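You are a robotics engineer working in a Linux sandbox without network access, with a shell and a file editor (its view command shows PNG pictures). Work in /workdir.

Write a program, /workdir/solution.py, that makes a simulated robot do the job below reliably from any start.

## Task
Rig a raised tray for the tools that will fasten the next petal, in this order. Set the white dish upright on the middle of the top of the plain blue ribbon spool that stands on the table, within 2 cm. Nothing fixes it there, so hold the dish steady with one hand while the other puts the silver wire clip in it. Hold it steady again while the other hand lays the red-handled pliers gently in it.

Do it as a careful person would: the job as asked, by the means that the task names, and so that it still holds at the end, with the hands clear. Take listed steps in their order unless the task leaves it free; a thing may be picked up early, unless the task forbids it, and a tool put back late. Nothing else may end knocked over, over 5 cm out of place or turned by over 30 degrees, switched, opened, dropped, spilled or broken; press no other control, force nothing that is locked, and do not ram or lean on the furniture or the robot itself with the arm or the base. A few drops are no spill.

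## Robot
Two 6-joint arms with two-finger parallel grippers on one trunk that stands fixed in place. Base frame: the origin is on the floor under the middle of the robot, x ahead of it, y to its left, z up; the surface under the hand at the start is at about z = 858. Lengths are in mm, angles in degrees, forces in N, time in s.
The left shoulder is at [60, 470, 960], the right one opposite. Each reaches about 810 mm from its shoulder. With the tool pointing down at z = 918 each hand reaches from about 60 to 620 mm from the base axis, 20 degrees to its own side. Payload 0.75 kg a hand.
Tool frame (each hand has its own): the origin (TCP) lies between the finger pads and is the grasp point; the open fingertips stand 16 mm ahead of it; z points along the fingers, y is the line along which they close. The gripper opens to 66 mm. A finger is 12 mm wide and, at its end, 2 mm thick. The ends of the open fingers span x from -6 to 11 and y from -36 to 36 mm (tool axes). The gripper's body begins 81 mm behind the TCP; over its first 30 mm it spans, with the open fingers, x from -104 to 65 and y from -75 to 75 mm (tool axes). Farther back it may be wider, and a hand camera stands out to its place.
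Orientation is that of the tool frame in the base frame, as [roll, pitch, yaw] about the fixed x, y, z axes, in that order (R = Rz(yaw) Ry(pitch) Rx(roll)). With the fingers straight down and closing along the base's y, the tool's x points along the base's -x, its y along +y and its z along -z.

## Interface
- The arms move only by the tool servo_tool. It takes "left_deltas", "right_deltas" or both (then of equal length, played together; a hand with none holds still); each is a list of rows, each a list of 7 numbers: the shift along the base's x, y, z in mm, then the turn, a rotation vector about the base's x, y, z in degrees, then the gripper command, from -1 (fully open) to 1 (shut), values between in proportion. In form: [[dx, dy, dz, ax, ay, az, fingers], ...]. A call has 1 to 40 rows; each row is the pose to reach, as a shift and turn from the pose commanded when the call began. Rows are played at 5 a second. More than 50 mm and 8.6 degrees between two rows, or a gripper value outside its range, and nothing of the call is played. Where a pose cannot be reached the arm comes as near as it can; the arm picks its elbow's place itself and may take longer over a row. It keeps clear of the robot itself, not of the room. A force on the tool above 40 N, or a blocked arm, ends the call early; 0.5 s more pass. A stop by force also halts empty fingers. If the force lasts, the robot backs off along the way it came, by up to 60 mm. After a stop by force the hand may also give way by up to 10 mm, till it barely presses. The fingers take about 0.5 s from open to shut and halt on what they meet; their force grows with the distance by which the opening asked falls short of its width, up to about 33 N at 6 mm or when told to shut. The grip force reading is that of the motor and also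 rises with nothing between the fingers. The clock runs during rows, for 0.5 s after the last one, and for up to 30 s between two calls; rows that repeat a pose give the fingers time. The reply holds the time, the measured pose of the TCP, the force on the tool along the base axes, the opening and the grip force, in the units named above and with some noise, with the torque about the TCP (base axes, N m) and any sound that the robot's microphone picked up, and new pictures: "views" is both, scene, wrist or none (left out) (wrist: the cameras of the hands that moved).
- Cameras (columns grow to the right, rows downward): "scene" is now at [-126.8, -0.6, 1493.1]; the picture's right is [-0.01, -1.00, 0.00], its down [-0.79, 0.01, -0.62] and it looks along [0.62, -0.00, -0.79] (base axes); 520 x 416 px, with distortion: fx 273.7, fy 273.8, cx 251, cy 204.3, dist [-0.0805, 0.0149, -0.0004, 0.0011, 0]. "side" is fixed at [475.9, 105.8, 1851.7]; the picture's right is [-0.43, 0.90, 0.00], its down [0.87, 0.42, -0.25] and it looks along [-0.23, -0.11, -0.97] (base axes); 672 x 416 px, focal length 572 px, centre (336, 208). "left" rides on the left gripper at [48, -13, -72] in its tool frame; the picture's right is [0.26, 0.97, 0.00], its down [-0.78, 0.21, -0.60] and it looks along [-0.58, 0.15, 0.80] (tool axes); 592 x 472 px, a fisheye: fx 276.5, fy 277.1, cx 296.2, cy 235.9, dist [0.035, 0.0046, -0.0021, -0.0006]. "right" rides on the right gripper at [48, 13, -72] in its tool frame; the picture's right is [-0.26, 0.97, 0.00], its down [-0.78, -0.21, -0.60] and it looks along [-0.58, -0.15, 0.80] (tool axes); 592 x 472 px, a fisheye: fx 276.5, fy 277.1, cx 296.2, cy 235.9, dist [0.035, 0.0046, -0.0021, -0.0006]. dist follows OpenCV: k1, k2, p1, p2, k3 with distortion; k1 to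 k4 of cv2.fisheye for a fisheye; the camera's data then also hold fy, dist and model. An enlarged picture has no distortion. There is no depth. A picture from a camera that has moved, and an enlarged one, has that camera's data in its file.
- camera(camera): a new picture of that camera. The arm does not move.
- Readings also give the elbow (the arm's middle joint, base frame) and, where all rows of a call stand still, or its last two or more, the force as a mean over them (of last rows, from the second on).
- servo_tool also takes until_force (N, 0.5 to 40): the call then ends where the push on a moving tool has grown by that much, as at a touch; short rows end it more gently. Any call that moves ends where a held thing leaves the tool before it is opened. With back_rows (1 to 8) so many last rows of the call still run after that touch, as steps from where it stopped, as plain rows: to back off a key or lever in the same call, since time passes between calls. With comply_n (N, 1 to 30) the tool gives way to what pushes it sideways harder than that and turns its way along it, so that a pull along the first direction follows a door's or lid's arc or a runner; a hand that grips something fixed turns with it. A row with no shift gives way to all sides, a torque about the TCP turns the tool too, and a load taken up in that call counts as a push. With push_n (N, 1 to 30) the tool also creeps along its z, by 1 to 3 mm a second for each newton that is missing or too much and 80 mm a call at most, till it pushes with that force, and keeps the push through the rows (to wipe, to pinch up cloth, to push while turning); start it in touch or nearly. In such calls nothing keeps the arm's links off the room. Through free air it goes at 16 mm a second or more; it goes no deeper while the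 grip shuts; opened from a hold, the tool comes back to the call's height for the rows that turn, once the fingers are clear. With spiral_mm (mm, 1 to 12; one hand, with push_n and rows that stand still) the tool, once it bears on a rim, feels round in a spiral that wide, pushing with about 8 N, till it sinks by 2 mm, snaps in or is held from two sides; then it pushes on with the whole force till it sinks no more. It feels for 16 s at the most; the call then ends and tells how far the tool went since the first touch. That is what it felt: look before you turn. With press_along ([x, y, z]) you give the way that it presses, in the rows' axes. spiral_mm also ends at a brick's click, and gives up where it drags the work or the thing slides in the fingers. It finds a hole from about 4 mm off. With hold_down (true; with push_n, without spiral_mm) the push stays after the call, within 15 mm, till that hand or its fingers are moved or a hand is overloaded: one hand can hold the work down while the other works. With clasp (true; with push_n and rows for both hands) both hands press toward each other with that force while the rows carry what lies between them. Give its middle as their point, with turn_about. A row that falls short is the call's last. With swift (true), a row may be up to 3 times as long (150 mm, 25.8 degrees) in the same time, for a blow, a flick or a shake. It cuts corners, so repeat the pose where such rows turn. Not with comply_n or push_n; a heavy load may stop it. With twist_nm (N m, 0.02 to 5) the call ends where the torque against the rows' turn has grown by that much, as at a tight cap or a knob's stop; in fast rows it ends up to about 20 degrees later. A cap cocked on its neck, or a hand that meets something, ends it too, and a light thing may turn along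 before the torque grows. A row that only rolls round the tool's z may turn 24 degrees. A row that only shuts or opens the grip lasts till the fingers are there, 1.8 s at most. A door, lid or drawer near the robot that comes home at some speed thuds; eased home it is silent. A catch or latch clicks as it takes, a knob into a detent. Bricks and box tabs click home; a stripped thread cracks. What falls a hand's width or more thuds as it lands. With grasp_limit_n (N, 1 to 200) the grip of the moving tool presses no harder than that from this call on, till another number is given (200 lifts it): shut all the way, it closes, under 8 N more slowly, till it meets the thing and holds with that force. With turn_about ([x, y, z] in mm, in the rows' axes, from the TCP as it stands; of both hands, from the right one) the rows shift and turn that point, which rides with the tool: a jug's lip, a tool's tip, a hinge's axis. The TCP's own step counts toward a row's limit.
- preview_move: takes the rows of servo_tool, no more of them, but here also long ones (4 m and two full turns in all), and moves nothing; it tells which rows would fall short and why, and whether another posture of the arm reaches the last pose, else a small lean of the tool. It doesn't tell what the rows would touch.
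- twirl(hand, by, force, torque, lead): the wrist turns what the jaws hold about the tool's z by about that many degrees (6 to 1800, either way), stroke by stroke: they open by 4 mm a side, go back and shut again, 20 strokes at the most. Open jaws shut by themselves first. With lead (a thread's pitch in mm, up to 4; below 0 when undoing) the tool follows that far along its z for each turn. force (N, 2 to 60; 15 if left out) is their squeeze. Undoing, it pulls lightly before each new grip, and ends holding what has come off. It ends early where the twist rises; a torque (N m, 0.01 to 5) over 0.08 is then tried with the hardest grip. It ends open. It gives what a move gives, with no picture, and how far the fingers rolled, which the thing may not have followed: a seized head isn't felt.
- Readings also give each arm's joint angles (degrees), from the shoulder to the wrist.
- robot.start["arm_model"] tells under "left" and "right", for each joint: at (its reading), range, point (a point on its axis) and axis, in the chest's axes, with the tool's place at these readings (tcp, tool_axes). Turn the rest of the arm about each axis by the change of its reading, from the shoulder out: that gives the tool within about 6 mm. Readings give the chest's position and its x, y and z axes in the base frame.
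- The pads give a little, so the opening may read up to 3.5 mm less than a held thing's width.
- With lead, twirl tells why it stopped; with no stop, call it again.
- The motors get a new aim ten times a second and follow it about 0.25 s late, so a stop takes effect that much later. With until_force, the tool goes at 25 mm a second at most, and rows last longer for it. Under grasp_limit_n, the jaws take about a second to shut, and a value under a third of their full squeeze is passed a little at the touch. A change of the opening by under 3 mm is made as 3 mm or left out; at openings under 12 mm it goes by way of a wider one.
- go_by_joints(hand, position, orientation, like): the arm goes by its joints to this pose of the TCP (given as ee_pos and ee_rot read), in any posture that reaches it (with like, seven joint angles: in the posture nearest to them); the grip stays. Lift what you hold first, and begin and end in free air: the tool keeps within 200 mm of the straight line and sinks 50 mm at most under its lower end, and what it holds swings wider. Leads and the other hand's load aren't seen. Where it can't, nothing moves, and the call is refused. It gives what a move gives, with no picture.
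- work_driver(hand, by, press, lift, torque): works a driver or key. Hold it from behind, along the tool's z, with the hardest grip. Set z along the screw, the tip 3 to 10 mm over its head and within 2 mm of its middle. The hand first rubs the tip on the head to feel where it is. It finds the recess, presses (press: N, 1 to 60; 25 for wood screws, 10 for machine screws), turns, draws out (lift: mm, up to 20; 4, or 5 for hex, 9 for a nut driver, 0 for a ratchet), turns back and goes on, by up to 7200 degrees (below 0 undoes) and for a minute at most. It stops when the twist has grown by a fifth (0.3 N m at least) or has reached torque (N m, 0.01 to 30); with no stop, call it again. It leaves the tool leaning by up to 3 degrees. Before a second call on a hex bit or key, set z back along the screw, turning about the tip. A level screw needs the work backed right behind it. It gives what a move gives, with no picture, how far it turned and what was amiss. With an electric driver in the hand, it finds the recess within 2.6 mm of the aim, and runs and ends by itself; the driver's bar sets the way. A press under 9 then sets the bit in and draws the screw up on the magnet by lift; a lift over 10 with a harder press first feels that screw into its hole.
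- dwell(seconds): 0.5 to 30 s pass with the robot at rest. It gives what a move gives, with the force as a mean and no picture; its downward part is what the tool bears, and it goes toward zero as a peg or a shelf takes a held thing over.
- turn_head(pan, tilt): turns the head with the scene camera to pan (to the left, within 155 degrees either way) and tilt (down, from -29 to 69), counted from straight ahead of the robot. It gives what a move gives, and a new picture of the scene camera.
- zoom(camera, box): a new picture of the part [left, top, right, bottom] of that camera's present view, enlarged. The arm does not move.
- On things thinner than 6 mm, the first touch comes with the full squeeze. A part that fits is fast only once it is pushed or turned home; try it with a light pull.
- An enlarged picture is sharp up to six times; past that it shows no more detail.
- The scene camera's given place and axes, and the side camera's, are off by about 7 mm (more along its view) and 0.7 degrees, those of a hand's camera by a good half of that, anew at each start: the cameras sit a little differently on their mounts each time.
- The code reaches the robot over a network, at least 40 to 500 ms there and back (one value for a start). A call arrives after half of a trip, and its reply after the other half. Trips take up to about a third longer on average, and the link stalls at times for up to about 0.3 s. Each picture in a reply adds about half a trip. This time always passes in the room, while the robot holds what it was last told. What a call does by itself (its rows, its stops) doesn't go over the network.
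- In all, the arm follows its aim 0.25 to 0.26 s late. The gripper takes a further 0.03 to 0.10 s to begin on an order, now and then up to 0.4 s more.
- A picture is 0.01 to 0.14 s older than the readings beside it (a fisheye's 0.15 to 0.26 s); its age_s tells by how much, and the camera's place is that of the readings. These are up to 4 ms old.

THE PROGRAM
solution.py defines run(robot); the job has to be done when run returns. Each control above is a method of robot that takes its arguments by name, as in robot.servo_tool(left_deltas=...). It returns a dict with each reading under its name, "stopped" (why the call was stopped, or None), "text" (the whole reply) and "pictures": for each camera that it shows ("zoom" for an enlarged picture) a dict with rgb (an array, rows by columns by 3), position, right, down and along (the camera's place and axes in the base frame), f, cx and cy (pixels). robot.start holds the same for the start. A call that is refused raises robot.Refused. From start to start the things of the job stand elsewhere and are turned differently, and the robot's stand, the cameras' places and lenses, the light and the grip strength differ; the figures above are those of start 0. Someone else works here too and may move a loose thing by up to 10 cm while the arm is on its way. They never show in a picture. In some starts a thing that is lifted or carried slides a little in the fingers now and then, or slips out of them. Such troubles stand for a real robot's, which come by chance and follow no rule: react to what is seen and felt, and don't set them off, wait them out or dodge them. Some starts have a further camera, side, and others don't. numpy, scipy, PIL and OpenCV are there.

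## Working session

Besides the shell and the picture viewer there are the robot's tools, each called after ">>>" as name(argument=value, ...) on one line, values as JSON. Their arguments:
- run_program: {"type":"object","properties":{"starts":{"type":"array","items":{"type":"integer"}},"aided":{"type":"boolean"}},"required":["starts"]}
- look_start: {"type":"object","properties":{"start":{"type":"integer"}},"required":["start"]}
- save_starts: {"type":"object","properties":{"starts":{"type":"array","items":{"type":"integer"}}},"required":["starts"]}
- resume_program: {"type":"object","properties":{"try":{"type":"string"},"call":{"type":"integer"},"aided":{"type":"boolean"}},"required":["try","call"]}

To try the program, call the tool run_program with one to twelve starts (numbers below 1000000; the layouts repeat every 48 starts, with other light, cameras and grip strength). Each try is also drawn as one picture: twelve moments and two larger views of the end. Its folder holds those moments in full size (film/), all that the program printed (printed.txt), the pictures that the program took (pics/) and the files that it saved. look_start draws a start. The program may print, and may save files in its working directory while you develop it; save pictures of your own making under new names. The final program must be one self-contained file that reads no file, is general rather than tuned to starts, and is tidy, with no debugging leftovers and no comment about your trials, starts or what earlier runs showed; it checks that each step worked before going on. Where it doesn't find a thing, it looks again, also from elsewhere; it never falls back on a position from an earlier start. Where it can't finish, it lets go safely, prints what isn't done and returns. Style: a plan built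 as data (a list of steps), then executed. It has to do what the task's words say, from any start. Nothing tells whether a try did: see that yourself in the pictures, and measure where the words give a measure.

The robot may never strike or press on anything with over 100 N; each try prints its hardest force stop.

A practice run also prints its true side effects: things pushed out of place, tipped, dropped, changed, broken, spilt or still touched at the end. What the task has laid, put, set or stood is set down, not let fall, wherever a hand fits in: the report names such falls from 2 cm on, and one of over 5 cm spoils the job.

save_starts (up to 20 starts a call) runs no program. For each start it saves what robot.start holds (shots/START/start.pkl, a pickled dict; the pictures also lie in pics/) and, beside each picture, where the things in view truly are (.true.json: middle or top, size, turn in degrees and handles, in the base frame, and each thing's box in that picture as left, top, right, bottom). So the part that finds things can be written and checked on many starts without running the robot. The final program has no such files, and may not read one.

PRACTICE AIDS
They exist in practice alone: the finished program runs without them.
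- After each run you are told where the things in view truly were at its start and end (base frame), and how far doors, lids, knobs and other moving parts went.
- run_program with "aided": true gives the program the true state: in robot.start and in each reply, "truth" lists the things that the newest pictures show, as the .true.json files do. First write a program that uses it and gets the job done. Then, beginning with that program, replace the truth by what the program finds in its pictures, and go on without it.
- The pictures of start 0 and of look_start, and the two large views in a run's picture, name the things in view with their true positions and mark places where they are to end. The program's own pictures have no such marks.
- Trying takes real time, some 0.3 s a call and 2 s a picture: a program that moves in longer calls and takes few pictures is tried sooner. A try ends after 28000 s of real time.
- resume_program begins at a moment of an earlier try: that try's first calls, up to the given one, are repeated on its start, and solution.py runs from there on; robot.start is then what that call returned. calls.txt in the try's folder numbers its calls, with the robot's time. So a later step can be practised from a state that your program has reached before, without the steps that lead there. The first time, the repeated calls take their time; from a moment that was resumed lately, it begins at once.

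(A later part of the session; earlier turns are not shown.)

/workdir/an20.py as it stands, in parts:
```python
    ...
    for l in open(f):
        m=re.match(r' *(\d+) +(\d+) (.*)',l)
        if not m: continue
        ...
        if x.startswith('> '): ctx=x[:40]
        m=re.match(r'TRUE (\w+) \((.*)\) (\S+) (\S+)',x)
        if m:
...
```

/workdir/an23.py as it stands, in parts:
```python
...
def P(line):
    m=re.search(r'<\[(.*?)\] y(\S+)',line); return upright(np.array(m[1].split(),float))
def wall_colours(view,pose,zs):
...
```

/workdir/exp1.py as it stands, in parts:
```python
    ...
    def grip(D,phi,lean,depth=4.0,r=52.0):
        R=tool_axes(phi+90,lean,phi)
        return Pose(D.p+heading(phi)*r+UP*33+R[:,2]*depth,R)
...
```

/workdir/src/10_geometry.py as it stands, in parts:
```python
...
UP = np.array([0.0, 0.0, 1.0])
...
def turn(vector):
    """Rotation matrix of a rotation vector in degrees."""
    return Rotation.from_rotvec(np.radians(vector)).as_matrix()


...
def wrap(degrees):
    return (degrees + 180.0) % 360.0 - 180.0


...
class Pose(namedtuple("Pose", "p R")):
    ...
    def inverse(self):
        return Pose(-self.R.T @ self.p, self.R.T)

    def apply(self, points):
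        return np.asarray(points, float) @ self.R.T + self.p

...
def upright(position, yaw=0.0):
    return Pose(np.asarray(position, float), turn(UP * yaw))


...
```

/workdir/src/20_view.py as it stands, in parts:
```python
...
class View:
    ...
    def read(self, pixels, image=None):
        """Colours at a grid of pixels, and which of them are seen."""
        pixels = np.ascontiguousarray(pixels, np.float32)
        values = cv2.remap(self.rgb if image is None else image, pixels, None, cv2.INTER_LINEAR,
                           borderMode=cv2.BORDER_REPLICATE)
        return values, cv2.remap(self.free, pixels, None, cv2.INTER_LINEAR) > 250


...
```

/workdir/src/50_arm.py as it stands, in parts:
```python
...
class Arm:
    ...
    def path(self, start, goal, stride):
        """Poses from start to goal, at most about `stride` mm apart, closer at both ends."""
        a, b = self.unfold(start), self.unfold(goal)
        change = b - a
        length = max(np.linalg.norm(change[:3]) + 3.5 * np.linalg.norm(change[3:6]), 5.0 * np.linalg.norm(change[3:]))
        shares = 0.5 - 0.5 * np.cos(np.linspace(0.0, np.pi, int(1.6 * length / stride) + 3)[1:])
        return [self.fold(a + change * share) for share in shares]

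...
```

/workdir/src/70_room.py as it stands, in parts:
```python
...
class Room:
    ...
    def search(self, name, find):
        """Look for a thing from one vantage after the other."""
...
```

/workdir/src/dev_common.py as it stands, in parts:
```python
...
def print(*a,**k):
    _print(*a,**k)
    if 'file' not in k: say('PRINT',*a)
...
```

```bash
cd /workdir && cat show.py mont.py | head -40; python3 - <<'EOF'
import cv2,glob,numpy as np
ims=[]
for s in (30,32,33,35):
    f=sorted(glob.glob(f'runs/023_start{s}/pics/*_zoom.png'))[-1]
    im=cv2.imread(f); ims.append(cv2.resize(im,(600,480)))
cv2.imwrite('v/a.png',np.vstack([np.hstack(ims[:2]),np.hstack(ims[2:])]))
EOF
python3 - <<'EOF'
import glob,re
# final pliers height / tilt of all recent runs
for f in sorted(glob.glob('/workdir/runs/0[12]*')):
    try: t=open(f+'/dev.txt').read()
    except: continue
    m=re.findall(r'TRUE pliers \((.*?)\) (\S+) (\S+)',t); d=re.findall(r'TRUE dish \((.*?)\) (\S+) (\S+)',t)
    if m and 'Done' in t:
        p=eval(m[-1][0]); q=eval(d[-1][0])
        print(f[14:],p[2],'tilt',m[-1][2],'dist %.0f'%((p[0]-q[0])**2+(p[1]-q[1])**2)**.5,end=' | ')
EOF
```

```text
from dev import *
folder=sys.argv[1]; want=[int(a) for a in sys.argv[2:]]
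ims=[]
for n,arm,v,hp,w in looks(folder):
    if n in want:
        im=u8(v.rgb,0.8).copy()
        cs,_=cv2.findContours(v.free,cv2.RETR_LIST,cv2.CHAIN_APPROX_NONE)
        cv2.drawContours(im,cs,-1,(0,255,0),1)
        cv2.putText(im,f'{n} {arm} w{w}',(5,20),0,0.6,(255,255,0),2); ims.append(im)
mont(ims,3 if len(ims)>4 else 2,'v/a.png',1.0 if len(ims)>4 else 1.3)
import sys, pickle, numpy as np, cv2
def mont(ims, cols, name, scale=1.0):
    h=max(i.shape[0] for i in ims); w=max(i.shape[1] for i in ims)
    rows=(len(ims)+cols-1)//cols
    M=np.zeros((rows*h,cols*w,3),np.uint8)
    for k,i in enumerate(ims):
        M[(k//cols)*h:(k//cols)*h+i.shape[0],(k%cols)*w:(k%cols)*w+i.shape[1]]=i
    if scale!=1: M=cv2.resize(M,None,fx=scale,fy=scale,interpolation=cv2.INTER_CUBIC if scale>1 else cv2.INTER_AREA)
    cv2.imwrite(name,M[:,:,::-1])
if __name__=='__main__':
    ims=[]
    for s in range(12):
        d=pickle.load(open(f'shots/{s}/start.pkl','rb'))
        im=d['pictures']['scene']['rgb'][:300].copy()
        cv2.putText(im,str(s),(5,20),0,0.7,(255,255,0),2)
        ims.append(im)
    mont(ims,3,'v/a.png')
013_start22 959.0 tilt 17 dist 19 | 014_start0 959.0 tilt 18 dist 21 | 015_start15 960.0 tilt 19 dist 24 | 015_start16 958.0 tilt 20 dist 26 | 015_start23 958.0 tilt 20 dist 22 | 015_start29 959.0 tilt 16 dist 19 | 016_start21 959.0 tilt 17 dist 23 | 016_start34 959.0 tilt 17 dist 21 | 016_start4 959.0 tilt 16 dist 20 | 016_start40 959.0 tilt 18 dist 27 | 016_start46 959.0 tilt 19 dist 23 | 017_start1 959.0 tilt 18 dist 24 | 017_start21 959.0 tilt 17 dist 23 | 017_start29 958.0 tilt 20 dist 24 | 017_start3 959.0 tilt 18 dist 22 | 017_start31 959.0 tilt 18 dist 23 | 017_start40 964.0 tilt 3 dist 16 | 017_start43 958.0 tilt 18 dist 23 | 018_start10 958.0 tilt 21 dist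 25 | 018_start11 958.0 tilt 20 dist 22 | 018_start3 959.0 tilt 17 dist 22 | 018_start45 959.0 tilt 16 dist 24 | 018_start7 958.0 tilt 18 dist 22 | 018_start9 958.0 tilt 17 dist 22 | 019_start10 958.0 tilt 18 dist 22 | 019_start12 958.0 tilt 18 dist 22 | 019_start13 959.0 tilt 16 dist 19 | 019_start17 958.0 tilt 18 dist 21 | 019_start18 959.0 tilt 17 dist 22 | 019_start6 960.0 tilt 16 dist 22 | 019_start8 958.0 tilt 18 dist 20 | 020_start19 958.0 tilt 19 dist 21 | 020_start20 958.0 tilt 21 dist 25 | 020_start24 959.0 tilt 16 dist 21 | 020_start25 959.0 tilt 16 dist 20 | 020_start26 958.0 tilt 20 dist 26 | 020_start27 959.0 tilt 16 dist 21 | 020_start28 958.0 tilt 19 dist 24 | 020_start37 959.0 tilt 17 dist 22 | 021_start78 959.0 tilt 16 dist 21 | 021_start80 958.0 tilt 18 dist 22 | 021_start81 958.0 tilt 18 dist 21 | 021_start83 958.0 tilt 20 dist 23 | 021_start84 958.0 tilt 18 dist 22 | 021_start86 958.0 tilt 19 dist 25 | 021_start87 959.0 tilt 17 dist 20 | 021_start89 959.0 tilt 17 dist 21 | 021_start90 959.0 tilt 16 dist 23 | 021_start92 959.0 tilt 16 dist 20 | 021_start95 958.0 tilt 18 dist 22 | 023_start30 964.0 tilt 3 dist 22 | 023_start32 959.0 tilt 16 dist 20 | 023_start33 959.0 tilt 17 dist 20 | 023_start35 958.0 tilt 20 dist 24 | 023_start83 958.0 tilt 19 dist 25 | 023_start84 958.0 tilt 20 dist 24 | 
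```

View /workdir/v/a.png

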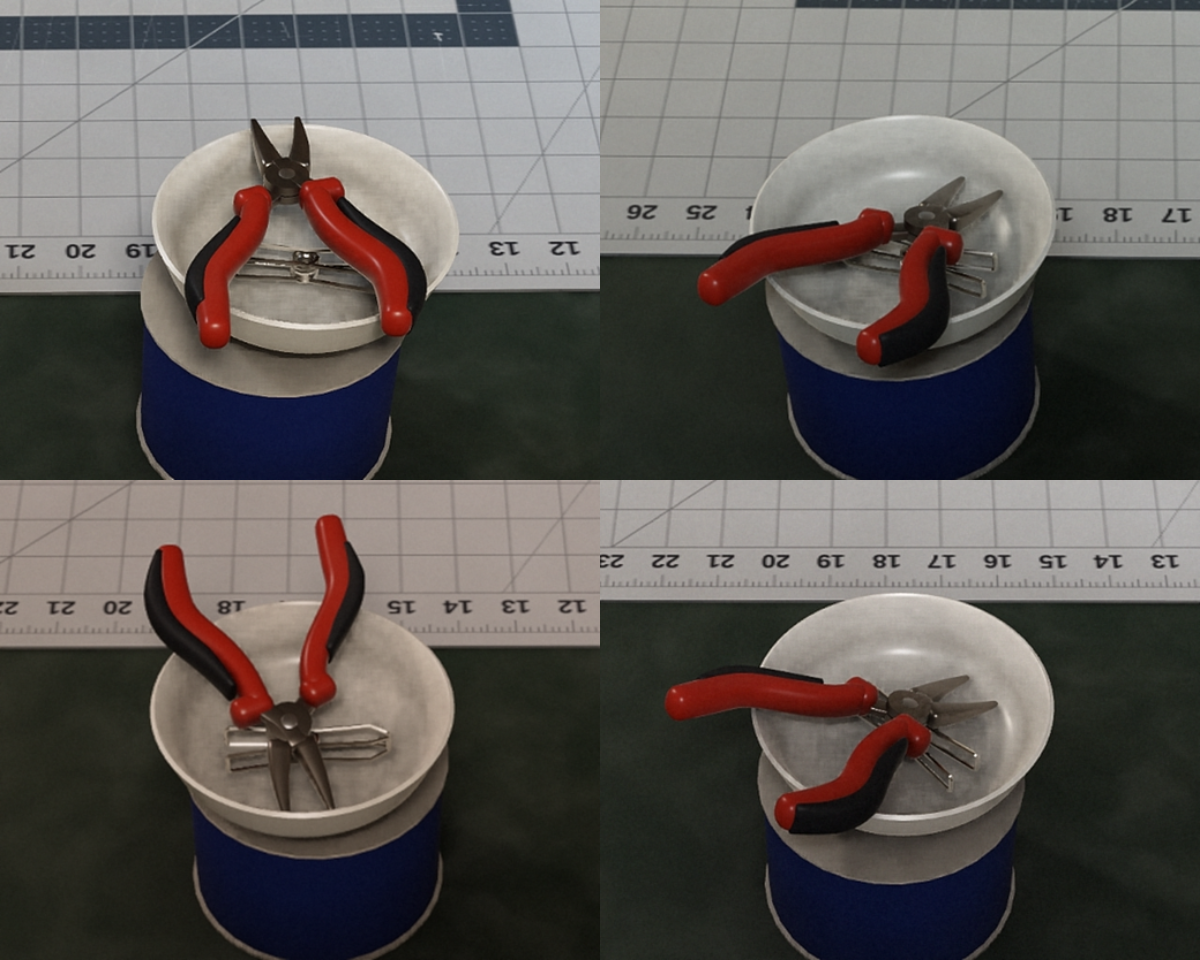

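```bash
cd /workdir && awk '$1>=103 && $1<=119' runs/023_start30/dev.txt | grep -v "outline\|match" | grep -v "TRUE clip\|TRUE spool" | cut -c1-250; echo; grep -n "lay_tool pliers" runs/017_start40/dev.txt; awk '/direct/{l=$0} END{print l}' runs/017_start40/dev.txt; awk '/lay_tool pliers/{p=1} p' runs/017_start40/dev.txt | grep -v "outline\|match" | grep -v "TRUE clip\|TRUE spool" | cut -c1-200 | head -32; python3 show.py runs/023_start30 116 119 138 
```

```text
103   242     follow_dish = <[477.4 -92.9 927. ] y0 t0.4> 
103   242     follow_spool_under = <[476.6 -82.4 858.2] y0 t0.3> 
103   242   spool <[476.9 -82.2 858. ] y0 t0.0> dish <[478.6 -93.1 926. ] y0 t0.0> off 11.0 head [-0.  0.  0.]
104   242     shows_pliers_in = False 
104   242     shows_clip_in = True 
104   242 > choose_way pliers
104   242     fit_pliers = (<[506.2 273.7 864.5] y69 t0.0>, 0.91) 
104   242     direct = Move(-6.4 left z=[0.57, -0.35, -0.74] f0 goal=<[482.6 -93.1 948.5] y0 t20.1> [288.0, 0.0, 0.0]) 
104   242 > gauge_at_dish
106   256     move left by 529/49 to [ 462.6  -57.6 1024.8] err [1.  0.2 0.3] 1.7 ease 14 slack 23 w 65.9
107   256     look left <[ 463.7  -57.4 1025.1] y163 t141.8> w 65.9
107   256     follow_dish = <[478.7 -92.2 923.5] y-0 t0.7> 
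107   256     correct left seen-true [ 0.1  0.9 -2.5] tilt 0.7 now [  6.4 -12.3   6.2] [-3.7 -1.   0.8]
107   256 > take_tool pliers
108   262     move left by 313/70 to [470.4 242.2 941.2] err [-1.7  0.1  2.2] 1.6 ease 95 slack 165 w 65.9
109   262     look left <[468.7 242.3 943.4] y-144 t136.7> w 65.9
109   262     fit_pliers = (<[507.7 274.4 878.3] y70 t0.0>, 0.90) 
109   262     sight <[507.7 274.4 864.5] y70 t0.0> shift [  6.4 -12.3  -7.5] miss [  1.6  -3.1 -53.4   0.1   1.5   1. ] True
111   267     move left by 24/2 to [472.2 242.7 906.2] err [-0.7  1.2 -1.4] 0.1 ease 91 slack 168 w 34.0
112   267     look left <[471.4 243.9 904.9] y-143 t137.9> w 34.0
112   267     fit_pliers = (<[503.7 271.9 866.2] y70 t0.0>, 0.89) 
112   267     sight <[503.7 271.9 864.5] y70 t0.0> shift [  6.4 -12.3  -9.2] miss [ -4.6   1.7 -26.9   0.    0.1   0.2] True
113   271     move left by 17/0 to [468.2 240.2 887.2] err [-1.9  1.8 -1.9] 0.4 ease 88 slack 173 w 34.0
115   275     feel left lim 28.0 drift [-0.4  0.2] 0.0/4 12.0/5 12.2/7
115   275     -> True
116   275     look left <[465.9 242.2 876.2] y-143 t137.9> w 33.3
116   275     fit_pliers = (<[450.7 201.5 861. ] y-153 t0.0>, 0.62) 
116   275     sight <[503.7 271.9 864.5] y70 t0.0> shift [  6.4 -12.3  -6.2] miss [-1.1 -2.8  0.  -0.2  0.2 -0. ] False
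117   280     shut left 14.4 moved [ 0.2 -0.6 -0.4] force [3.8, -4.4, 7.1]
118   282       TRUE pliers (476.0, 267.0, 896.0) 58.0 0
118   282     move left by 32/0 to [466.1 241.6 907.8] err [ 0.9 -2.1 -1. ] 0.4 ease 92 slack 167 w 14.4
119   282     look left <[467.  239.5 906.8] y-143 t137.9> w 14.4
119   282     fit_pliers = (<[513.8 273.7 885.9] y68 t9.0>, 0.89) 
119   282 > hold_dish

356:172   464 > lay_tool pliers
145   393     direct = Move(-6.8 left z=[0.57, -0.35, -0.74] f0 goal=<[486.6 -76.5 948.5] y0 t20.1> [288.0, 0.0, 0.0]) 
172   464 > lay_tool pliers
173   470       TRUE dish (472.0, -90.0, 943.0) 61.0 1
173   470       TRUE pliers (446.0, 64.0, 909.0) 33.0 21
173   470     move left by 133/41 to [433.7  74.4 929.5] err [-0.1 -1.3  1.3] 1.4 ease 59 slack 90 w 14.0
174   473       TRUE pliers (448.0, 61.0, 999.0) 32.0 20
174   473     move left by 96/1 to [ 433.7   74.4 1026.6] err [ 2.2 -1.6 -5.1] 0.5 ease 34 slack 57 w 14.0
175   478       TRUE pliers (463.0, -83.0, 1005.0) -12.0 22
175   478     move left by 127/41 to [ 448.4  -53.3 1016.6] err [-0.1  1.   4.6] 1.1 ease 21 slack 38 w 14.0
176   480       TRUE dish (472.0, -90.0, 944.0) 61.0 1
176   480       TRUE pliers (463.0, -82.0, 987.0) -11.0 21
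176   480     move left by 12/1 to [ 448.4  -53.3 1009.6] err [-0.5  0.8 -5.6] 0.4 ease 22 slack 44 w 14.0
177   480     look left <[ 447.9  -52.5 1003.9] y164 t136.4> w 14.0
177   480     fit_pliers = (<[ 480.4  -80.9 1003.2] y-4 t10.8>, 0.95) 
177   480     follow_dish = <[479.4 -78.8 925.1] y0 t0.5> 
177   480     correct left seen-true [-3.2 -2.4 -0.9] tilt 0.0 now [12.9 27.2 -2.8] [-2.3  3.   1.3]
178   484       TRUE dish (473.0, -90.0, 943.0) 61.0 1
178   484       TRUE pliers (464.0, -81.0, 973.0) -11.0 18
178   484     move left by 21/4 to [454.4 -48.5 984.7] err [-1.2 -0.9  5.8] 0.6 ease 20 slack 38 w 13.8
179   487       TRUE dish (473.0, -90.0, 943.0) 61.0 0
179   487       TRUE pliers (463.0, -80.0, 964.0) -10.0 10
179   487     move left by 19/5 to [454.4 -48.5 972. ] err [-0.9 -0.2  6.1] 0.5 ease 13 slack 29 w 13.5
180   489       TRUE dish (474.0, -91.0, 943.0) 60.0 0
180   489       TRUE pliers (464.0, -82.0, 964.0) -10.0 9
180   489     move left by 6/1 to [454.4 -48.5 972. ] err [-0.  -2.2  5.6] 1.2 ease 13 slack 29 w 13.5
181   490       TRUE pliers (464.0, -81.0, 964.0) -9.0 8
181   490     move left by 6/1 to [454.4 -48.5 972. ] err [-0.1 -1.7  5.8] 0.8 ease 13 slack 28 w 13.5
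182   493       TRUE pliers (464.0, -80.0, 964.0) -9.0 7
183   495       TRUE pliers (464.0, -79.0, 964.0) -8.0 6
183   495     feel left lim 30.0 drift [0.2 0.8] 0.0/3 0.3/10 0.2/1
183   495     -> True
184   496       TRUE pliers (464.0, -78.0, 964.0) -8.0 5
185   499       TRUE dish (474.0, -90.0, 943.0) 60.0 0
```

View /workdir/v/a.png

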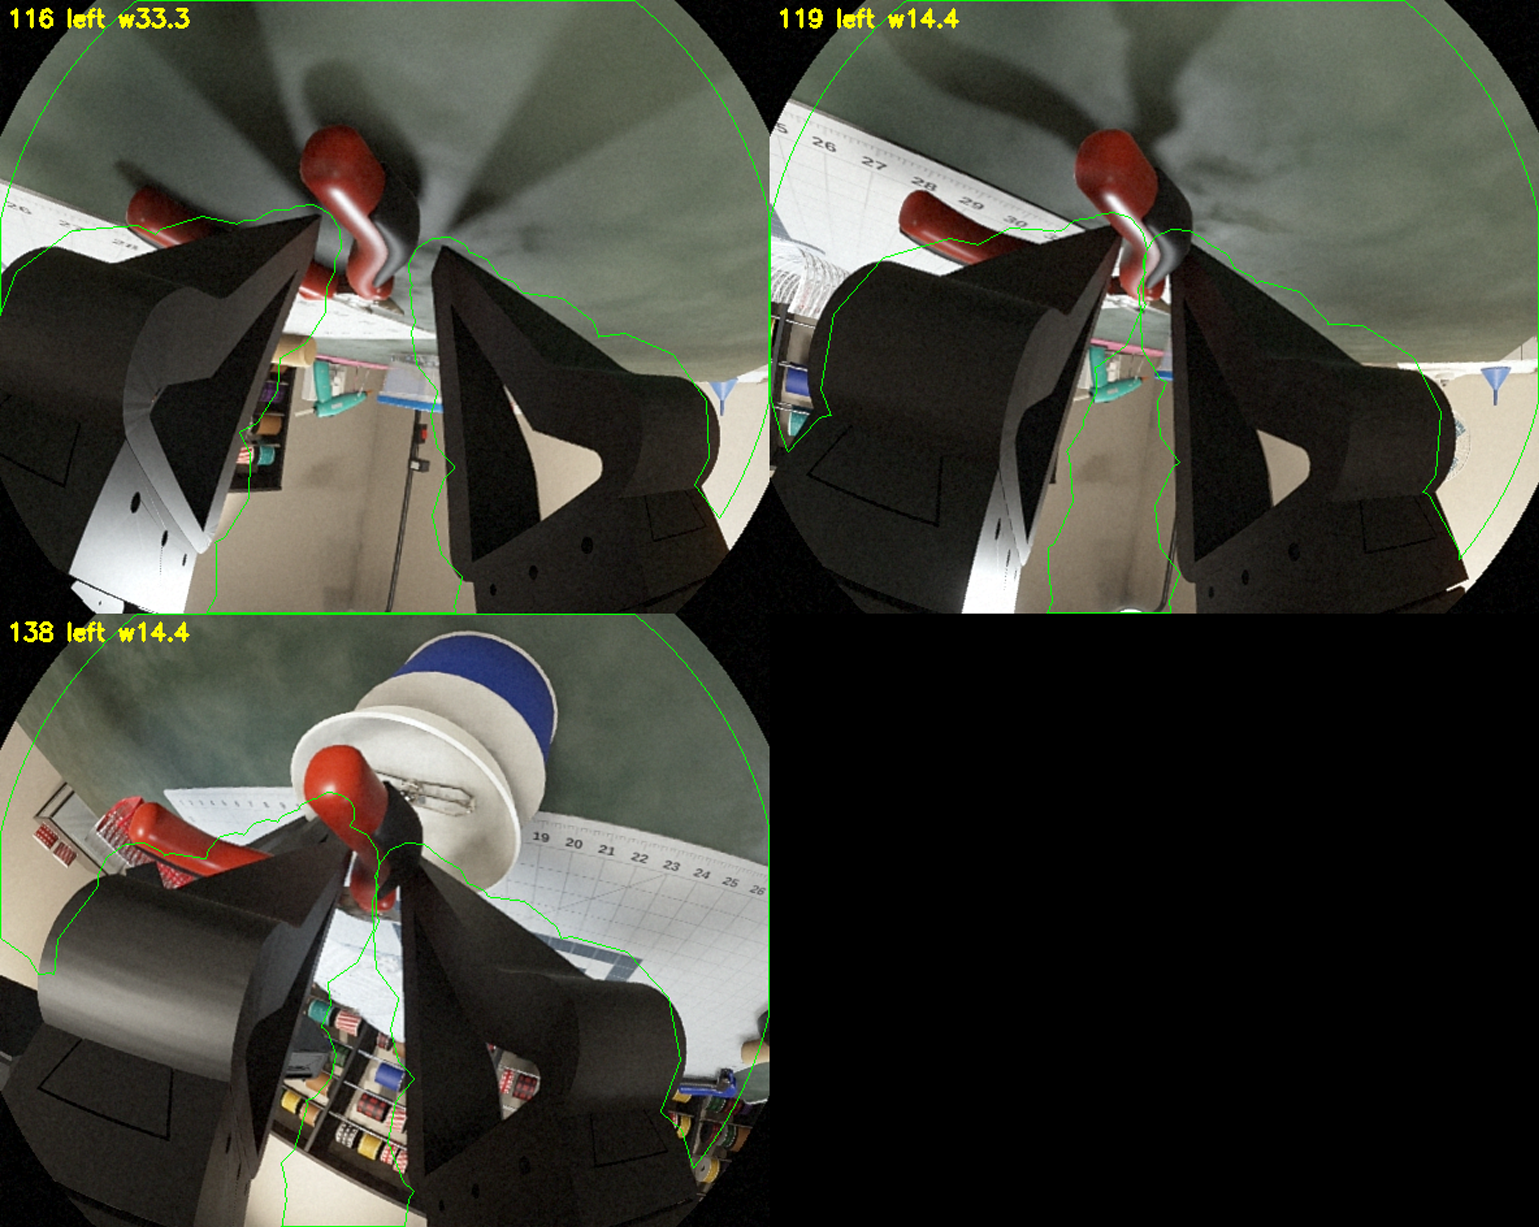

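```bash
cd /workdir && cat > an24.py <<'EOF'
"""Where the pliers' hinge truly is when they are laid, against the grip."""
from dev import *
import re
def P(line):
    m=re.search(r'<\[(.*?)\] y(\S+) t([\d.]+)',line); return np.array(m[1].split(),float),float(m[2]),float(m[3])
rows=[];cal=[]
for f in sorted(sum([glob.glob('runs/'+a+'*') for a in sys.argv[1:]],[])):
    if not os.path.exists(f+'/dev.txt'): continue
    T={};ev=None;state=''
    for l in open(f+'/dev.txt'):
        m=re.match(r' *(\d+) +(\d+) (.*)',l)
        if not m: continue
        x=m[3].strip()
        t=re.match(r'TRUE (\w+) \((.*)\) (\S+) (\S+)',x)
        if t: T[t[1]]=(np.array(eval(t[2])),float(t[3]),float(t[4])); continue
        if x.startswith('spool <'): sp=P(x)[0]
        if x.startswith('> '): state=x if not x.startswith('> pinch') else state
        if x.startswith('direct') and 'pliers' in state and 'None' not in x[:15]:
            ev=dict(f=f[5:],move=x,goal=P(x[x.index('goal'):]))
        if x.startswith('fit_pliers') and state.startswith('> choose_way pliers') and 'pliers' in T:
            p,y,_=P(x); tp,ty,_=T['pliers']
            cal.append(np.r_[upright(tp,ty).inverse().apply(p-(sp-T['spool'][0])*[1,1,0])[:2],wrap(y-ty)])
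        if ev is None: continue
        if x.startswith('sight') and 'pliers' in state: ev['lying']=P(x); ev['miss']=x[x.index('miss'):]
        if x.startswith('fit_pliers') and state.startswith('> take_tool pliers'): ev['fit1']=P(x),x.split()[-1]
        if x.startswith('fit_pliers') and state.startswith('> lay_tool pliers'): ev['fit2']=P(x); ev['true2']=T['pliers']; ev['k']=0
        if x.startswith('correct') and state.startswith('> lay_tool pliers'): ev['corr']=re.search(r'\[(.*?)\]',x)[1]
        if x.startswith('move') and state.startswith('> lay_tool pliers') and ev.get('k')==0: ev['k']=1; ev['hover']=T['pliers'],T['dish']
        if x.startswith('feel') and state.startswith('> lay_tool pliers'): ev['touch']=T['pliers'],T['dish']
        if x.startswith('spool <') and 'touch' in ev: ev['end']=T['pliers'],T['dish']; rows.append(ev); ev=None
cal=np.array(cal); c=np.median(cal,0); print('hinge in body frame, yaw offset',c,np.std(cal,0))
def hinge(tr,dish):
    (p,y,t),d=tr,dish[0]; h=p+turn(UP*y)@np.r_[c[0]*np.cos(np.radians(t)),c[1],0]
    return upright(d,y+c[2]).inverse().apply(h)[:2].round()
for e in sorted(rows,key=lambda e:hinge(*e['hover'])[0]):
    z=np.array(eval(re.search(r'z=(\[.*?\])',e['move'])[1])); fl=re.search(r' f(\d)',e['move'])[1]
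    ly=e['lying']; d=upright(ly[0],ly[1]).inverse().apply(e['fit1'][0][0])
    print('%-12s lean %4.0f side %2.0f f%s roll %2.0f'%(e['f'],np.degrees(np.arccos(-z[2]))*np.sign(z[0]),np.sign(z[1]*z[0]),fl,10*(e['goal'][2]>18)),'hover',hinge(*e['hover']),'touch',hinge(*e['touch']),e['touch'][0][0][2],e['touch'][0][2],'end',hinge(*e['end']),e['end'][0][2],'| fit1',(d-[0,0,32]).round(),'t',e['fit1'][0][2],'fit2 t',e['fit2'][2],e['true2'][2],'corr',e.get('corr'))
EOF
python3 an24.py 016 017 018 019 020 021 023 | cut -c1-220
```

```text
hinge in body frame, yaw offset [24.5 -9.6 10. ] [43.8 39.5 34.8]
018_start6   lean   28 side -1 f1 roll  0 hover [-3. -2.] touch [ 1. -1.] 964.0 9.0 end [ 2. -0.] 20.0 | fit1 [  1.  -5. -21.] t 20.6 fit2 t 38.7 14.0 corr None
017_start1   lean   35 side -1 f1 roll 10 hover [-0.  0.] touch [2. 3.] 960.0 21.0 end [4. 3.] 18.0 | fit1 [-1. -3. -9.] t 9.1 fit2 t 29.1 18.0 corr -0.1  2.6  2.8
017_start3   lean   14 side -1 f1 roll 10 hover [0. 2.] touch [ 2. -2.] 962.0 18.0 end [4. 0.] 18.0 | fit1 [ 0. -1. -1.] t 2.1 fit2 t 21.1 19.0 corr -3.4 -0.4  0.3
018_start10  lean   14 side -1 f1 roll 10 hover [-0. -2.] touch [ 0. -1.] 961.0 17.0 end [-1. -0.] 21.0 | fit1 [-1. -1.  2.] t 4.1 fit2 t 14.6 16.0 corr  1.1 -1.6  1. 
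018_start11  lean   22 side -1 f1 roll 10 hover [ 0. -1.] touch [-0. -2.] 961.0 19.0 end [ 1. -3.] 20.0 | fit1 [-2. -2. -1.] t 2.3 fit2 t 20.4 20.0 corr -2.3  1.4  0.1
020_start24  lean   22 side -1 f1 roll 10 hover [-0. -1.] touch [ 5. -1.] 960.0 18.0 end [ 4. -1.] 16.0 | fit1 [-2.  1. -2.] t 4.3 fit2 t 23.5 18.0 corr 0.5 1.2 1.6
020_start28  lean   28 side -1 f1 roll 10 hover [-0. -3.] touch [ 1. -1.] 962.0 19.0 end [2. 1.] 19.0 | fit1 [-3. -5. -5.] t 6.3 fit2 t 20.7 20.0 corr  2.2 -0.5  0.3
016_start34  lean   35 side -1 f0 roll 10 hover [ 1. -3.] touch [ 2. -4.] 960.0 22.0 end [ 4. -2.] 17.0 | fit1 [-0. -1. -2.] t 3.8 fit2 t 20.0 22.0 corr -4.6  1.6  0.2
017_start29  lean   28 side -1 f1 roll 10 hover [ 1. -1.] touch [-0. -4.] 962.0 16.0 end [-2. -5.] 20.0 | fit1 [2. 2. 1.] t 3.0 fit2 t 18.1 18.0 corr -1.5  0.3  0.1
017_start31  lean   35 side  1 f1 roll 10 hover [1. 1.] touch [2. 3.] 968.0 20.0 end [ 3. -0.] 18.0 | fit1 [-4.  5. -6.] t 3.1 fit2 t 23.2 19.0 corr  1.2 -2.6  0.7
018_start3   lean   14 side -1 f1 roll 10 hover [ 1. -0.] touch [3. 1.] 962.0 19.0 end [4. 0.] 17.0 | fit1 [-2. -2. -3.] t 5.8 fit2 t 25.5 19.0 corr -2.   0.7 -0. 
018_start7   lean   22 side -1 f1 roll 10 hover [ 1. -1.] touch [ 2. -1.] 961.0 18.0 end [ 3. -1.] 18.0 | fit1 [-4. -3.  0.] t 4.6 fit2 t 21.5 20.0 corr -3.1  0.9  1. 
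019_start12  lean   28 side -1 f1 roll  0 hover [ 1. -0.] touch [ 4. -1.] 959.0 15.0 end [5. 1.] 18.0 | fit1 [-1.  2.  4.] t 6.3 fit2 t 12.1 16.0 corr -0.   1.   0.4
019_start18  lean   35 side -1 f1 roll  0 hover [1. 2.] touch [ 4. -0.] 959.0 16.0 end [ 4. -0.] 17.0 | fit1 [-1. -1. -4.] t 8.5 fit2 t 20.7 19.0 corr  0.2 -0.7  0.6
020_start20  lean   28 side  1 f1 roll 10 hover [1. 0.] touch [ 1. -1.] 970.0 23.0 end [0. 2.] 21.0 | fit1 [-4.  4. -6.] t 4.4 fit2 t 25.0 21.0 corr -1.5  1.4  2.8
020_start37  lean   22 side -1 f1 roll 10 hover [ 1. -2.] touch [ 1. -2.] 961.0 21.0 end [4. 0.] 17.0 | fit1 [-2. -0. -1.] t 2.6 fit2 t 19.5 20.0 corr -0.3  0.3  2.2
021_start81  lean   22 side -1 f1 roll 10 hover [ 1. -1.] touch [ 2. -4.] 959.0 19.0 end [ 4. -1.] 18.0 | fit1 [-1. -3. -2.] t 2.0 fit2 t 16.2 17.0 corr -3.  -1.6  0.4
021_start90  lean   28 side  1 f1 roll 10 hover [ 1. -0.] touch [ 4. -1.] 967.0 21.0 end [6. 3.] 16.0 | fit1 [-3.  1. -1.] t 4.5 fit2 t 25.1 19.0 corr -4.2  0.7  2.1
021_start95  lean   28 side -1 f1 roll 10 hover [1. 0.] touch [ 1. -1.] 962.0 18.0 end [ 4. -0.] 18.0 | fit1 [-3. -3. -6.] t 8.2 fit2 t 27.7 19.0 corr -1.7 -0.6  1.1
023_start35  lean   22 side -1 f1 roll 10 hover [ 1. -1.] touch [-1. -1.] 963.0 18.0 end [2. 1.] 20.0 | fit1 [-1.  0.  3.] t 4.2 fit2 t 13.3 20.0 corr -0.5  3.1 -0.3
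023_start83  lean   28 side  1 f1 roll 10 hover [1. 0.] touch [3. 4.] 964.0 24.0 end [3. 5.] 19.0 | fit1 [-1.  2.  1.] t 3.3 fit2 t 24.4 20.0 corr -2.1  2.   1.6
023_start84  lean   22 side -1 f1 roll 10 hover [ 1. -2.] touch [ 1. -2.] 962.0 17.0 end [ 1. -2.] 20.0 | fit1 [-4. -5. -1.] t 4.1 fit2 t 13.3 17.0 corr  0.6 -1.   0.4
016_start4   lean   28 side -1 f1 roll 10 hover [ 2. -1.] touch [ 2. -2.] 960.0 18.0 end [ 6. -1.] 16.0 | fit1 [-4. -3. -2.] t 5.1 fit2 t 20.4 20.0 corr -1.3  1.6  0.5
016_start40  lean   35 side  1 f1 roll 10 hover [2. 2.] touch [-2.  7.] 962.0 18.0 end [3. 7.] 18.0 | fit1 [-4.  2. -4.] t 3.8 fit2 t 21.4 16.0 corr -2.9  2.7  2. 
018_start9   lean   28 side  1 f1 roll 10 hover [ 2. -2.] touch [ 4. -3.] 969.0 22.0 end [4. 0.] 17.0 | fit1 [-3.  2. -2.] t 4.2 fit2 t 25.1 19.0 corr -1.7  3.3  0.8
019_start10  lean   14 side -1 f1 roll 10 hover [2. 2.] touch [ 3. -3.] 961.0 18.0 end [ 3. -1.] 18.0 | fit1 [ 1.  3. -2.] t 3.6 fit2 t 14.9 17.0 corr -1.8 -2.6 -0.4
019_start17  lean   22 side -1 f1 roll 10 hover [ 2. -0.] touch [ 1. -2.] 959.0 20.0 end [ 3. -3.] 18.0 | fit1 [-1.  1.  1.] t 3.7 fit2 t 21.1 19.0 corr 2.4 1.8 1.6
019_start8   lean   35 side -1 f1 roll  0 hover [ 2. -2.] touch [ 4. -3.] 961.0 18.0 end [ 4. -3.] 18.0 | fit1 [-0.  1. -5.] t 7.8 fit2 t 17.3 20.0 corr -0.1 -1.5  0.9
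021_start80  lean   28 side -1 f0 roll 10 hover [2. 3.] touch [ 2. -1.] 960.0 20.0 end [ 3. -1.] 18.0 | fit1 [ 3. -3.  1.] t 6.6 fit2 t 15.3 18.0 corr  1.6 -1.7  3. 
021_start83  lean   22 side -1 f1 roll 10 hover [ 2. -2.] touch [ 3. -2.] 962.0 14.0 end [ 1. -2.] 20.0 | fit1 [-3. -4.  2.] t 2.6 fit2 t 15.5 14.0 corr -2.9  1.  -0.2
021_start86  lean   28 side  1 f1 roll 10 hover [ 2. -0.] touch [3. 1.] 967.0 22.0 end [1. 2.] 19.0 | fit1 [-3. -0. -5.] t 7.4 fit2 t 26.3 19.0 corr -3.7 -2.5 -0.7
023_start32  lean   28 side -1 f0 roll 10 hover [ 2. -1.] touch [ 4. -4.] 959.0 19.0 end [ 4. -4.] 16.0 | fit1 [2. 0. 4.] t 5.4 fit2 t 17.6 20.0 corr -0.6 -2.2  1.3
016_start21  lean   28 side  1 f1 roll  0 hover [3. 4.] touch [4. 4.] 960.0 13.0 end [5. 3.] 17.0 | fit1 [-5.  6. -8.] t 8.2 fit2 t 19.3 13.0 corr -2.3 -0.3  1.5
016_start46  lean   35 side -1 f1 roll  0 hover [3. 0.] touch [ 1. -2.] 965.0 18.0 end [ 1. -2.] 19.0 | fit1 [-3. -3. -2.] t 7.7 fit2 t 19.3 20.0 corr -3.2 -9.3  0.7
017_start21  lean   28 side  1 f1 roll  0 hover [3. 3.] touch [5. 2.] 959.0 16.0 end [4. 2.] 17.0 | fit1 [-1. -1. -4.] t 6.1 fit2 t 24.6 16.0 corr -3.2 -2.3  0.1
017_start43  lean   28 side -1 f1 roll 10 hover [ 3. -0.] touch [ 2. -3.] 960.0 17.0 end [3. 1.] 18.0 | fit1 [-2.  1. -1.] t 6.8 fit2 t 22.7 18.0 corr -1.1 -0.7  1.6
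020_start19  lean   28 side -1 f0 roll 10 hover [ 3. -2.] touch [ 2. -4.] 960.0 20.0 end [ 2. -4.] 19.0 | fit1 [ 1. -2.  0.] t 3.5 fit2 t 18.1 20.0 corr -2.  -0.   1.3
020_start27  lean   28 side -1 f0 roll 10 hover [ 3. -3.] touch [ 3. -0.] 961.0 22.0 end [ 5. -1.] 16.0 | fit1 [-0. -1. -2.] t 4.0 fit2 t 19.0 23.0 corr 4.6 4.3 4.9
021_start84  lean   28 side -1 f0 roll 10 hover [ 3. -1.] touch [ 3. -2.] 959.0 21.0 end [ 3. -1.] 18.0 | fit1 [ 0. -2.  0.] t 5.1 fit2 t 17.5 20.0 corr  2.5 -1.3  1. 
021_start89  lean   35 side -1 f1 roll  0 hover [3. 0.] touch [ 5. -0.] 959.0 16.0 end [ 5. -1.] 17.0 | fit1 [-1. -1.  2.] t 8.1 fit2 t 15.9 19.0 corr 0.2 0.2 1.1
021_start92  lean   28 side -1 f0 roll 10 hover [ 3. -3.] touch [ 5. -2.] 960.0 22.0 end [ 6. -1.] 16.0 | fit1 [1. 0. 2.] t 1.0 fit2 t 19.6 22.0 corr  0.8 -0.   1.1
016_start43  lean   28 side -1 f1 roll 10 hover [ 4. -2.] touch [-9. 29.] 966.0 13.0 end [-71. -15.] 64.0 | fit1 [-0.  2. -1.] t 7.3 fit2 t 19.1 10.0 corr -1.8 -1.3  0.8
019_start13  lean   28 side -1 f0 roll 10 hover [ 4. -4.] touch [ 4. -5.] 959.0 22.0 end [ 5. -5.] 16.0 | fit1 [-1. -0. -0.] t 2.7 fit2 t 17.1 20.0 corr  0.6 -3.5 -0.1
019_start6   lean   35 side  1 f1 roll 10 hover [4. 2.] touch [7. 3.] 966.0 21.0 end [7. 3.] 16.0 | fit1 [-4.  3. -5.] t 5.5 fit2 t 23.1 22.0 corr -1.6  0.5 -1.1
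020_start25  lean   35 side -1 f1 roll  0 hover [ 4. -1.] touch [ 4. -3.] 960.0 15.0 end [ 4. -3.] 16.0 | fit1 [-4. -3. -2.] t 6.5 fit2 t 16.3 20.0 corr -1.9  0.2  0.8
020_start26  lean   35 side  1 f1 roll 10 hover [ 4. -0.] touch [2. 5.] 962.0 23.0 end [2. 4.] 20.0 | fit1 [-1.  1.  3.] t 2.3 fit2 t 23.3 19.0 corr  1.5 -1.   0.7
021_start78  lean   42 side -1 f0 roll 10 hover [ 6. -2.] touch [ 7. -0.] 961.0 18.0 end [6. 0.] 16.0 | fit1 [1. 3. 1.] t 3.0 fit2 t 21.7 22.0 corr 5.6 0.4 0.5
021_start87  lean   28 side  1 f0 roll 10 hover [  6. -16.] touch [  3. -14.] 968.0 22.0 end [  1. -12.] 17.0 | fit1 [-4.  8. -3.] t 5.1 fit2 t 25.1 22.0 corr None
023_start33  lean   28 side  1 f0 roll 10 hover [ 7. -7.] touch [ 5. -4.] 961.0 16.0 end [ 4. -3.] 17.0 | fit1 [-0.  3. -4.] t 3.7 fit2 t 19.3 13.0 corr 0.  0.4 0.1
018_start45  lean   28 side -1 f1 roll  0 hover [9. 5.] touch [7. 5.] 961.0 18.0 end [6. 5.] 16.0 | fit1 [  3.   2. -13.] t 6.0 fit2 t 11.5 25.0 corr None
017_start40  lean   42 side -1 f0 roll 10 hover [12. -5.] touch [13. -1.] 964.0 6.0 end [14. -0.] 3.0 | fit1 [-1.  0. -3.] t 0.8 fit2 t 10.8 21.0 corr -3.2 -2.4 -0.9
023_start30  lean   42 side -1 f0 roll 10 hover [14.  9.] touch [17.  9.] 966.0 19.0 end [16.  8.] 3.0 | fit1 [  5.  -9. -11.] t 9.0 fit2 t 27.0 23.0 corr  4.5  3.  -3. 
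```

```bash
cd /workdir && python3 - <<'EOF'
import glob,re
for f in sorted(glob.glob('runs/01[6-9]*')+glob.glob('runs/02*')):
    try: L=open(f+'/dev.txt').read().split('\n')
    except: continue
    st=''; mv=''
    for i,l in enumerate(L):
        if '> ' in l and '-> ' not in l and 'pinch' not in l: st=l
        if 'direct =' in l: pl=l
        if ' move ' in l: mv=l
        if 'feel' in l and 'lay_tool pliers' in st:
            err=re.search(r'err \[(.*?)\]',mv)[1].split()
            last=float(l.split()[-1].split('/')[0])
            print(f[5:],'above goal %.1f'%(17+float(err[2])-last),'merit',re.search(r'Move\((\S+) (\w+)',pl).groups(),re.search(r'z=(\[.*?\]) (f\d)',pl).groups())
EOF
```

```text
(no output)
```

```bash
cd /workdir && python3 - <<'EOF'
import glob,re
out=[]
for f in sorted(glob.glob('runs/01[6-9]*')+glob.glob('runs/02*')):
    try: L=open(f+'/dev.txt').read().split('\n')
    except: continue
    st=''; mv=''
    for i,l in enumerate(L):
        if re.match(r' *\d+ +\d+ > ',l) and 'pinch' not in l: st=l
        if 'direct =' in l: pl=l
        if ' move ' in l: mv=l
        if ' feel ' in l and 'lay_tool pliers' in st:
            err=re.search(r'err \[(.*?)\]',mv)[1].split()
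            last=float(l.split()[-1].split('/')[0])
            out.append((17+float(err[2])-last,f[5:],re.search(r'Move\((\S+) (\w+)',pl).groups(),re.search(r'z=(\[.*?\]) (f\d)',pl).groups()))
for o in sorted(out): print('%.1f'%o[0],*o[1:])
EOF
```

```text
-8.4 018_start6 ('-2.5', 'right') ('[0.4, -0.25, -0.88]', 'f1')
0.1 017_start21 ('-2.3', 'left') ('[0.4, 0.25, -0.88]', 'f1')
0.2 023_start33 ('-2.2', 'left') ('[0.4, 0.25, -0.88]', 'f0')
1.8 018_start45 ('-2.9', 'right') ('[0.4, -0.25, -0.88]', 'f1')
4.5 021_start89 ('-2.0', 'left') ('[0.49, -0.3, -0.82]', 'f1')
4.6 019_start18 ('-2.0', 'left') ('[0.49, -0.3, -0.82]', 'f1')
5.1 017_start1 ('-2.2', 'left') ('[0.49, -0.3, -0.82]', 'f1')
5.5 023_start83 ('-1.9', 'left') ('[0.4, 0.25, -0.88]', 'f1')
6.2 021_start86 ('-2.0', 'left') ('[0.4, 0.25, -0.88]', 'f1')
6.7 016_start21 ('-2.2', 'left') ('[0.4, 0.25, -0.88]', 'f1')
7.4 021_start90 ('-2.6', 'left') ('[0.4, 0.25, -0.88]', 'f1')
7.4 020_start25 ('-1.8', 'left') ('[0.49, -0.3, -0.82]', 'f1')
7.4 023_start30 ('-6.4', 'left') ('[0.57, -0.35, -0.74]', 'f0')
7.8 019_start8 ('-3.2', 'left') ('[0.49, -0.3, -0.82]', 'f1')
7.9 021_start87 ('-2.0', 'left') ('[0.4, 0.25, -0.88]', 'f0')
8.2 016_start40 ('-2.4', 'left') ('[0.49, 0.3, -0.82]', 'f1')
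8.2 018_start9 ('-2.0', 'left') ('[0.4, 0.25, -0.88]', 'f1')
8.5 021_start78 ('-5.3', 'left') ('[0.57, -0.35, -0.74]', 'f0')
8.6 020_start19 ('-2.4', 'left') ('[0.4, -0.25, -0.88]', 'f0')
9.0 021_start92 ('-2.4', 'left') ('[0.4, -0.25, -0.88]', 'f0')
9.2 017_start31 ('-2.3', 'left') ('[0.49, 0.3, -0.82]', 'f1')
9.3 020_start27 ('-2.5', 'left') ('[0.4, -0.25, -0.88]', 'f0')
9.6 023_start32 ('-2.6', 'left') ('[0.4, -0.25, -0.88]', 'f0')
10.0 019_start13 ('-2.5', 'left') ('[0.4, -0.25, -0.88]', 'f0')
10.2 019_start6 ('-6.5', 'left') ('[0.49, 0.3, -0.82]', 'f1')
10.2 020_start26 ('-2.1', 'left') ('[0.49, 0.3, -0.82]', 'f1')
10.4 019_start12 ('-2.3', 'left') ('[0.4, -0.25, -0.88]', 'f1')
10.5 016_start46 ('-1.9', 'left') ('[0.49, -0.3, -0.82]', 'f1')
10.7 021_start84 ('-2.4', 'left') ('[0.4, -0.25, -0.88]', 'f0')
10.8 020_start20 ('-2.4', 'left') ('[0.4, 0.25, -0.88]', 'f1')
10.8 020_start24 ('-1.8', 'left') ('[0.3, -0.19, -0.93]', 'f1')
11.0 016_start34 ('-2.3', 'left') ('[0.49, -0.3, -0.82]', 'f0')
11.1 020_start37 ('-1.7', 'left') ('[0.3, -0.19, -0.93]', 'f1')
11.2 019_start17 ('-1.2', 'left') ('[0.3, -0.19, -0.93]', 'f1')
11.2 016_start4 ('-1.4', 'left') ('[0.4, -0.25, -0.88]', 'f1')
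11.4 021_start95 ('-1.6', 'left') ('[0.4, -0.25, -0.88]', 'f1')
11.6 017_start43 ('-1.7', 'left') ('[0.4, -0.25, -0.88]', 'f1')
11.7 018_start3 ('-3.9', 'left') ('[0.21, -0.13, -0.97]', 'f1')
12.3 017_start3 ('-4.4', 'left') ('[0.21, -0.13, -0.97]', 'f1')
12.9 021_start80 ('-2.6', 'left') ('[0.4, -0.25, -0.88]', 'f0')
13.0 016_start43 ('-1.4', 'left') ('[0.4, -0.25, -0.88]', 'f1')
13.3 017_start29 ('-3.4', 'left') ('[0.4, -0.25, -0.88]', 'f1')
13.8 018_start7 ('-1.1', 'left') ('[0.3, -0.19, -0.93]', 'f1')
14.2 021_start81 ('-1.2', 'left') ('[0.3, -0.19, -0.93]', 'f1')
14.3 019_start10 ('-1.8', 'left') ('[0.21, -0.13, -0.97]', 'f1')
15.1 018_start11 ('-1.1', 'left') ('[0.3, -0.19, -0.93]', 'f1')
15.4 020_start28 ('-2.2', 'left') ('[0.4, -0.25, -0.88]', 'f1')
16.8 018_start10 ('-2.4', 'left') ('[0.21, -0.13, -0.97]', 'f1')
16.9 021_start83 ('-1.2', 'left') ('[0.3, -0.19, -0.93]', 'f1')
17.5 023_start84 ('-1.1', 'left') ('[0.3, -0.19, -0.93]', 'f1')
18.9 023_start35 ('-1.2', 'left') ('[0.3, -0.19, -0.93]', 'f1')
22.6 017_start40 ('-6.8', 'left') ('[0.57, -0.35, -0.74]', 'f0')
```

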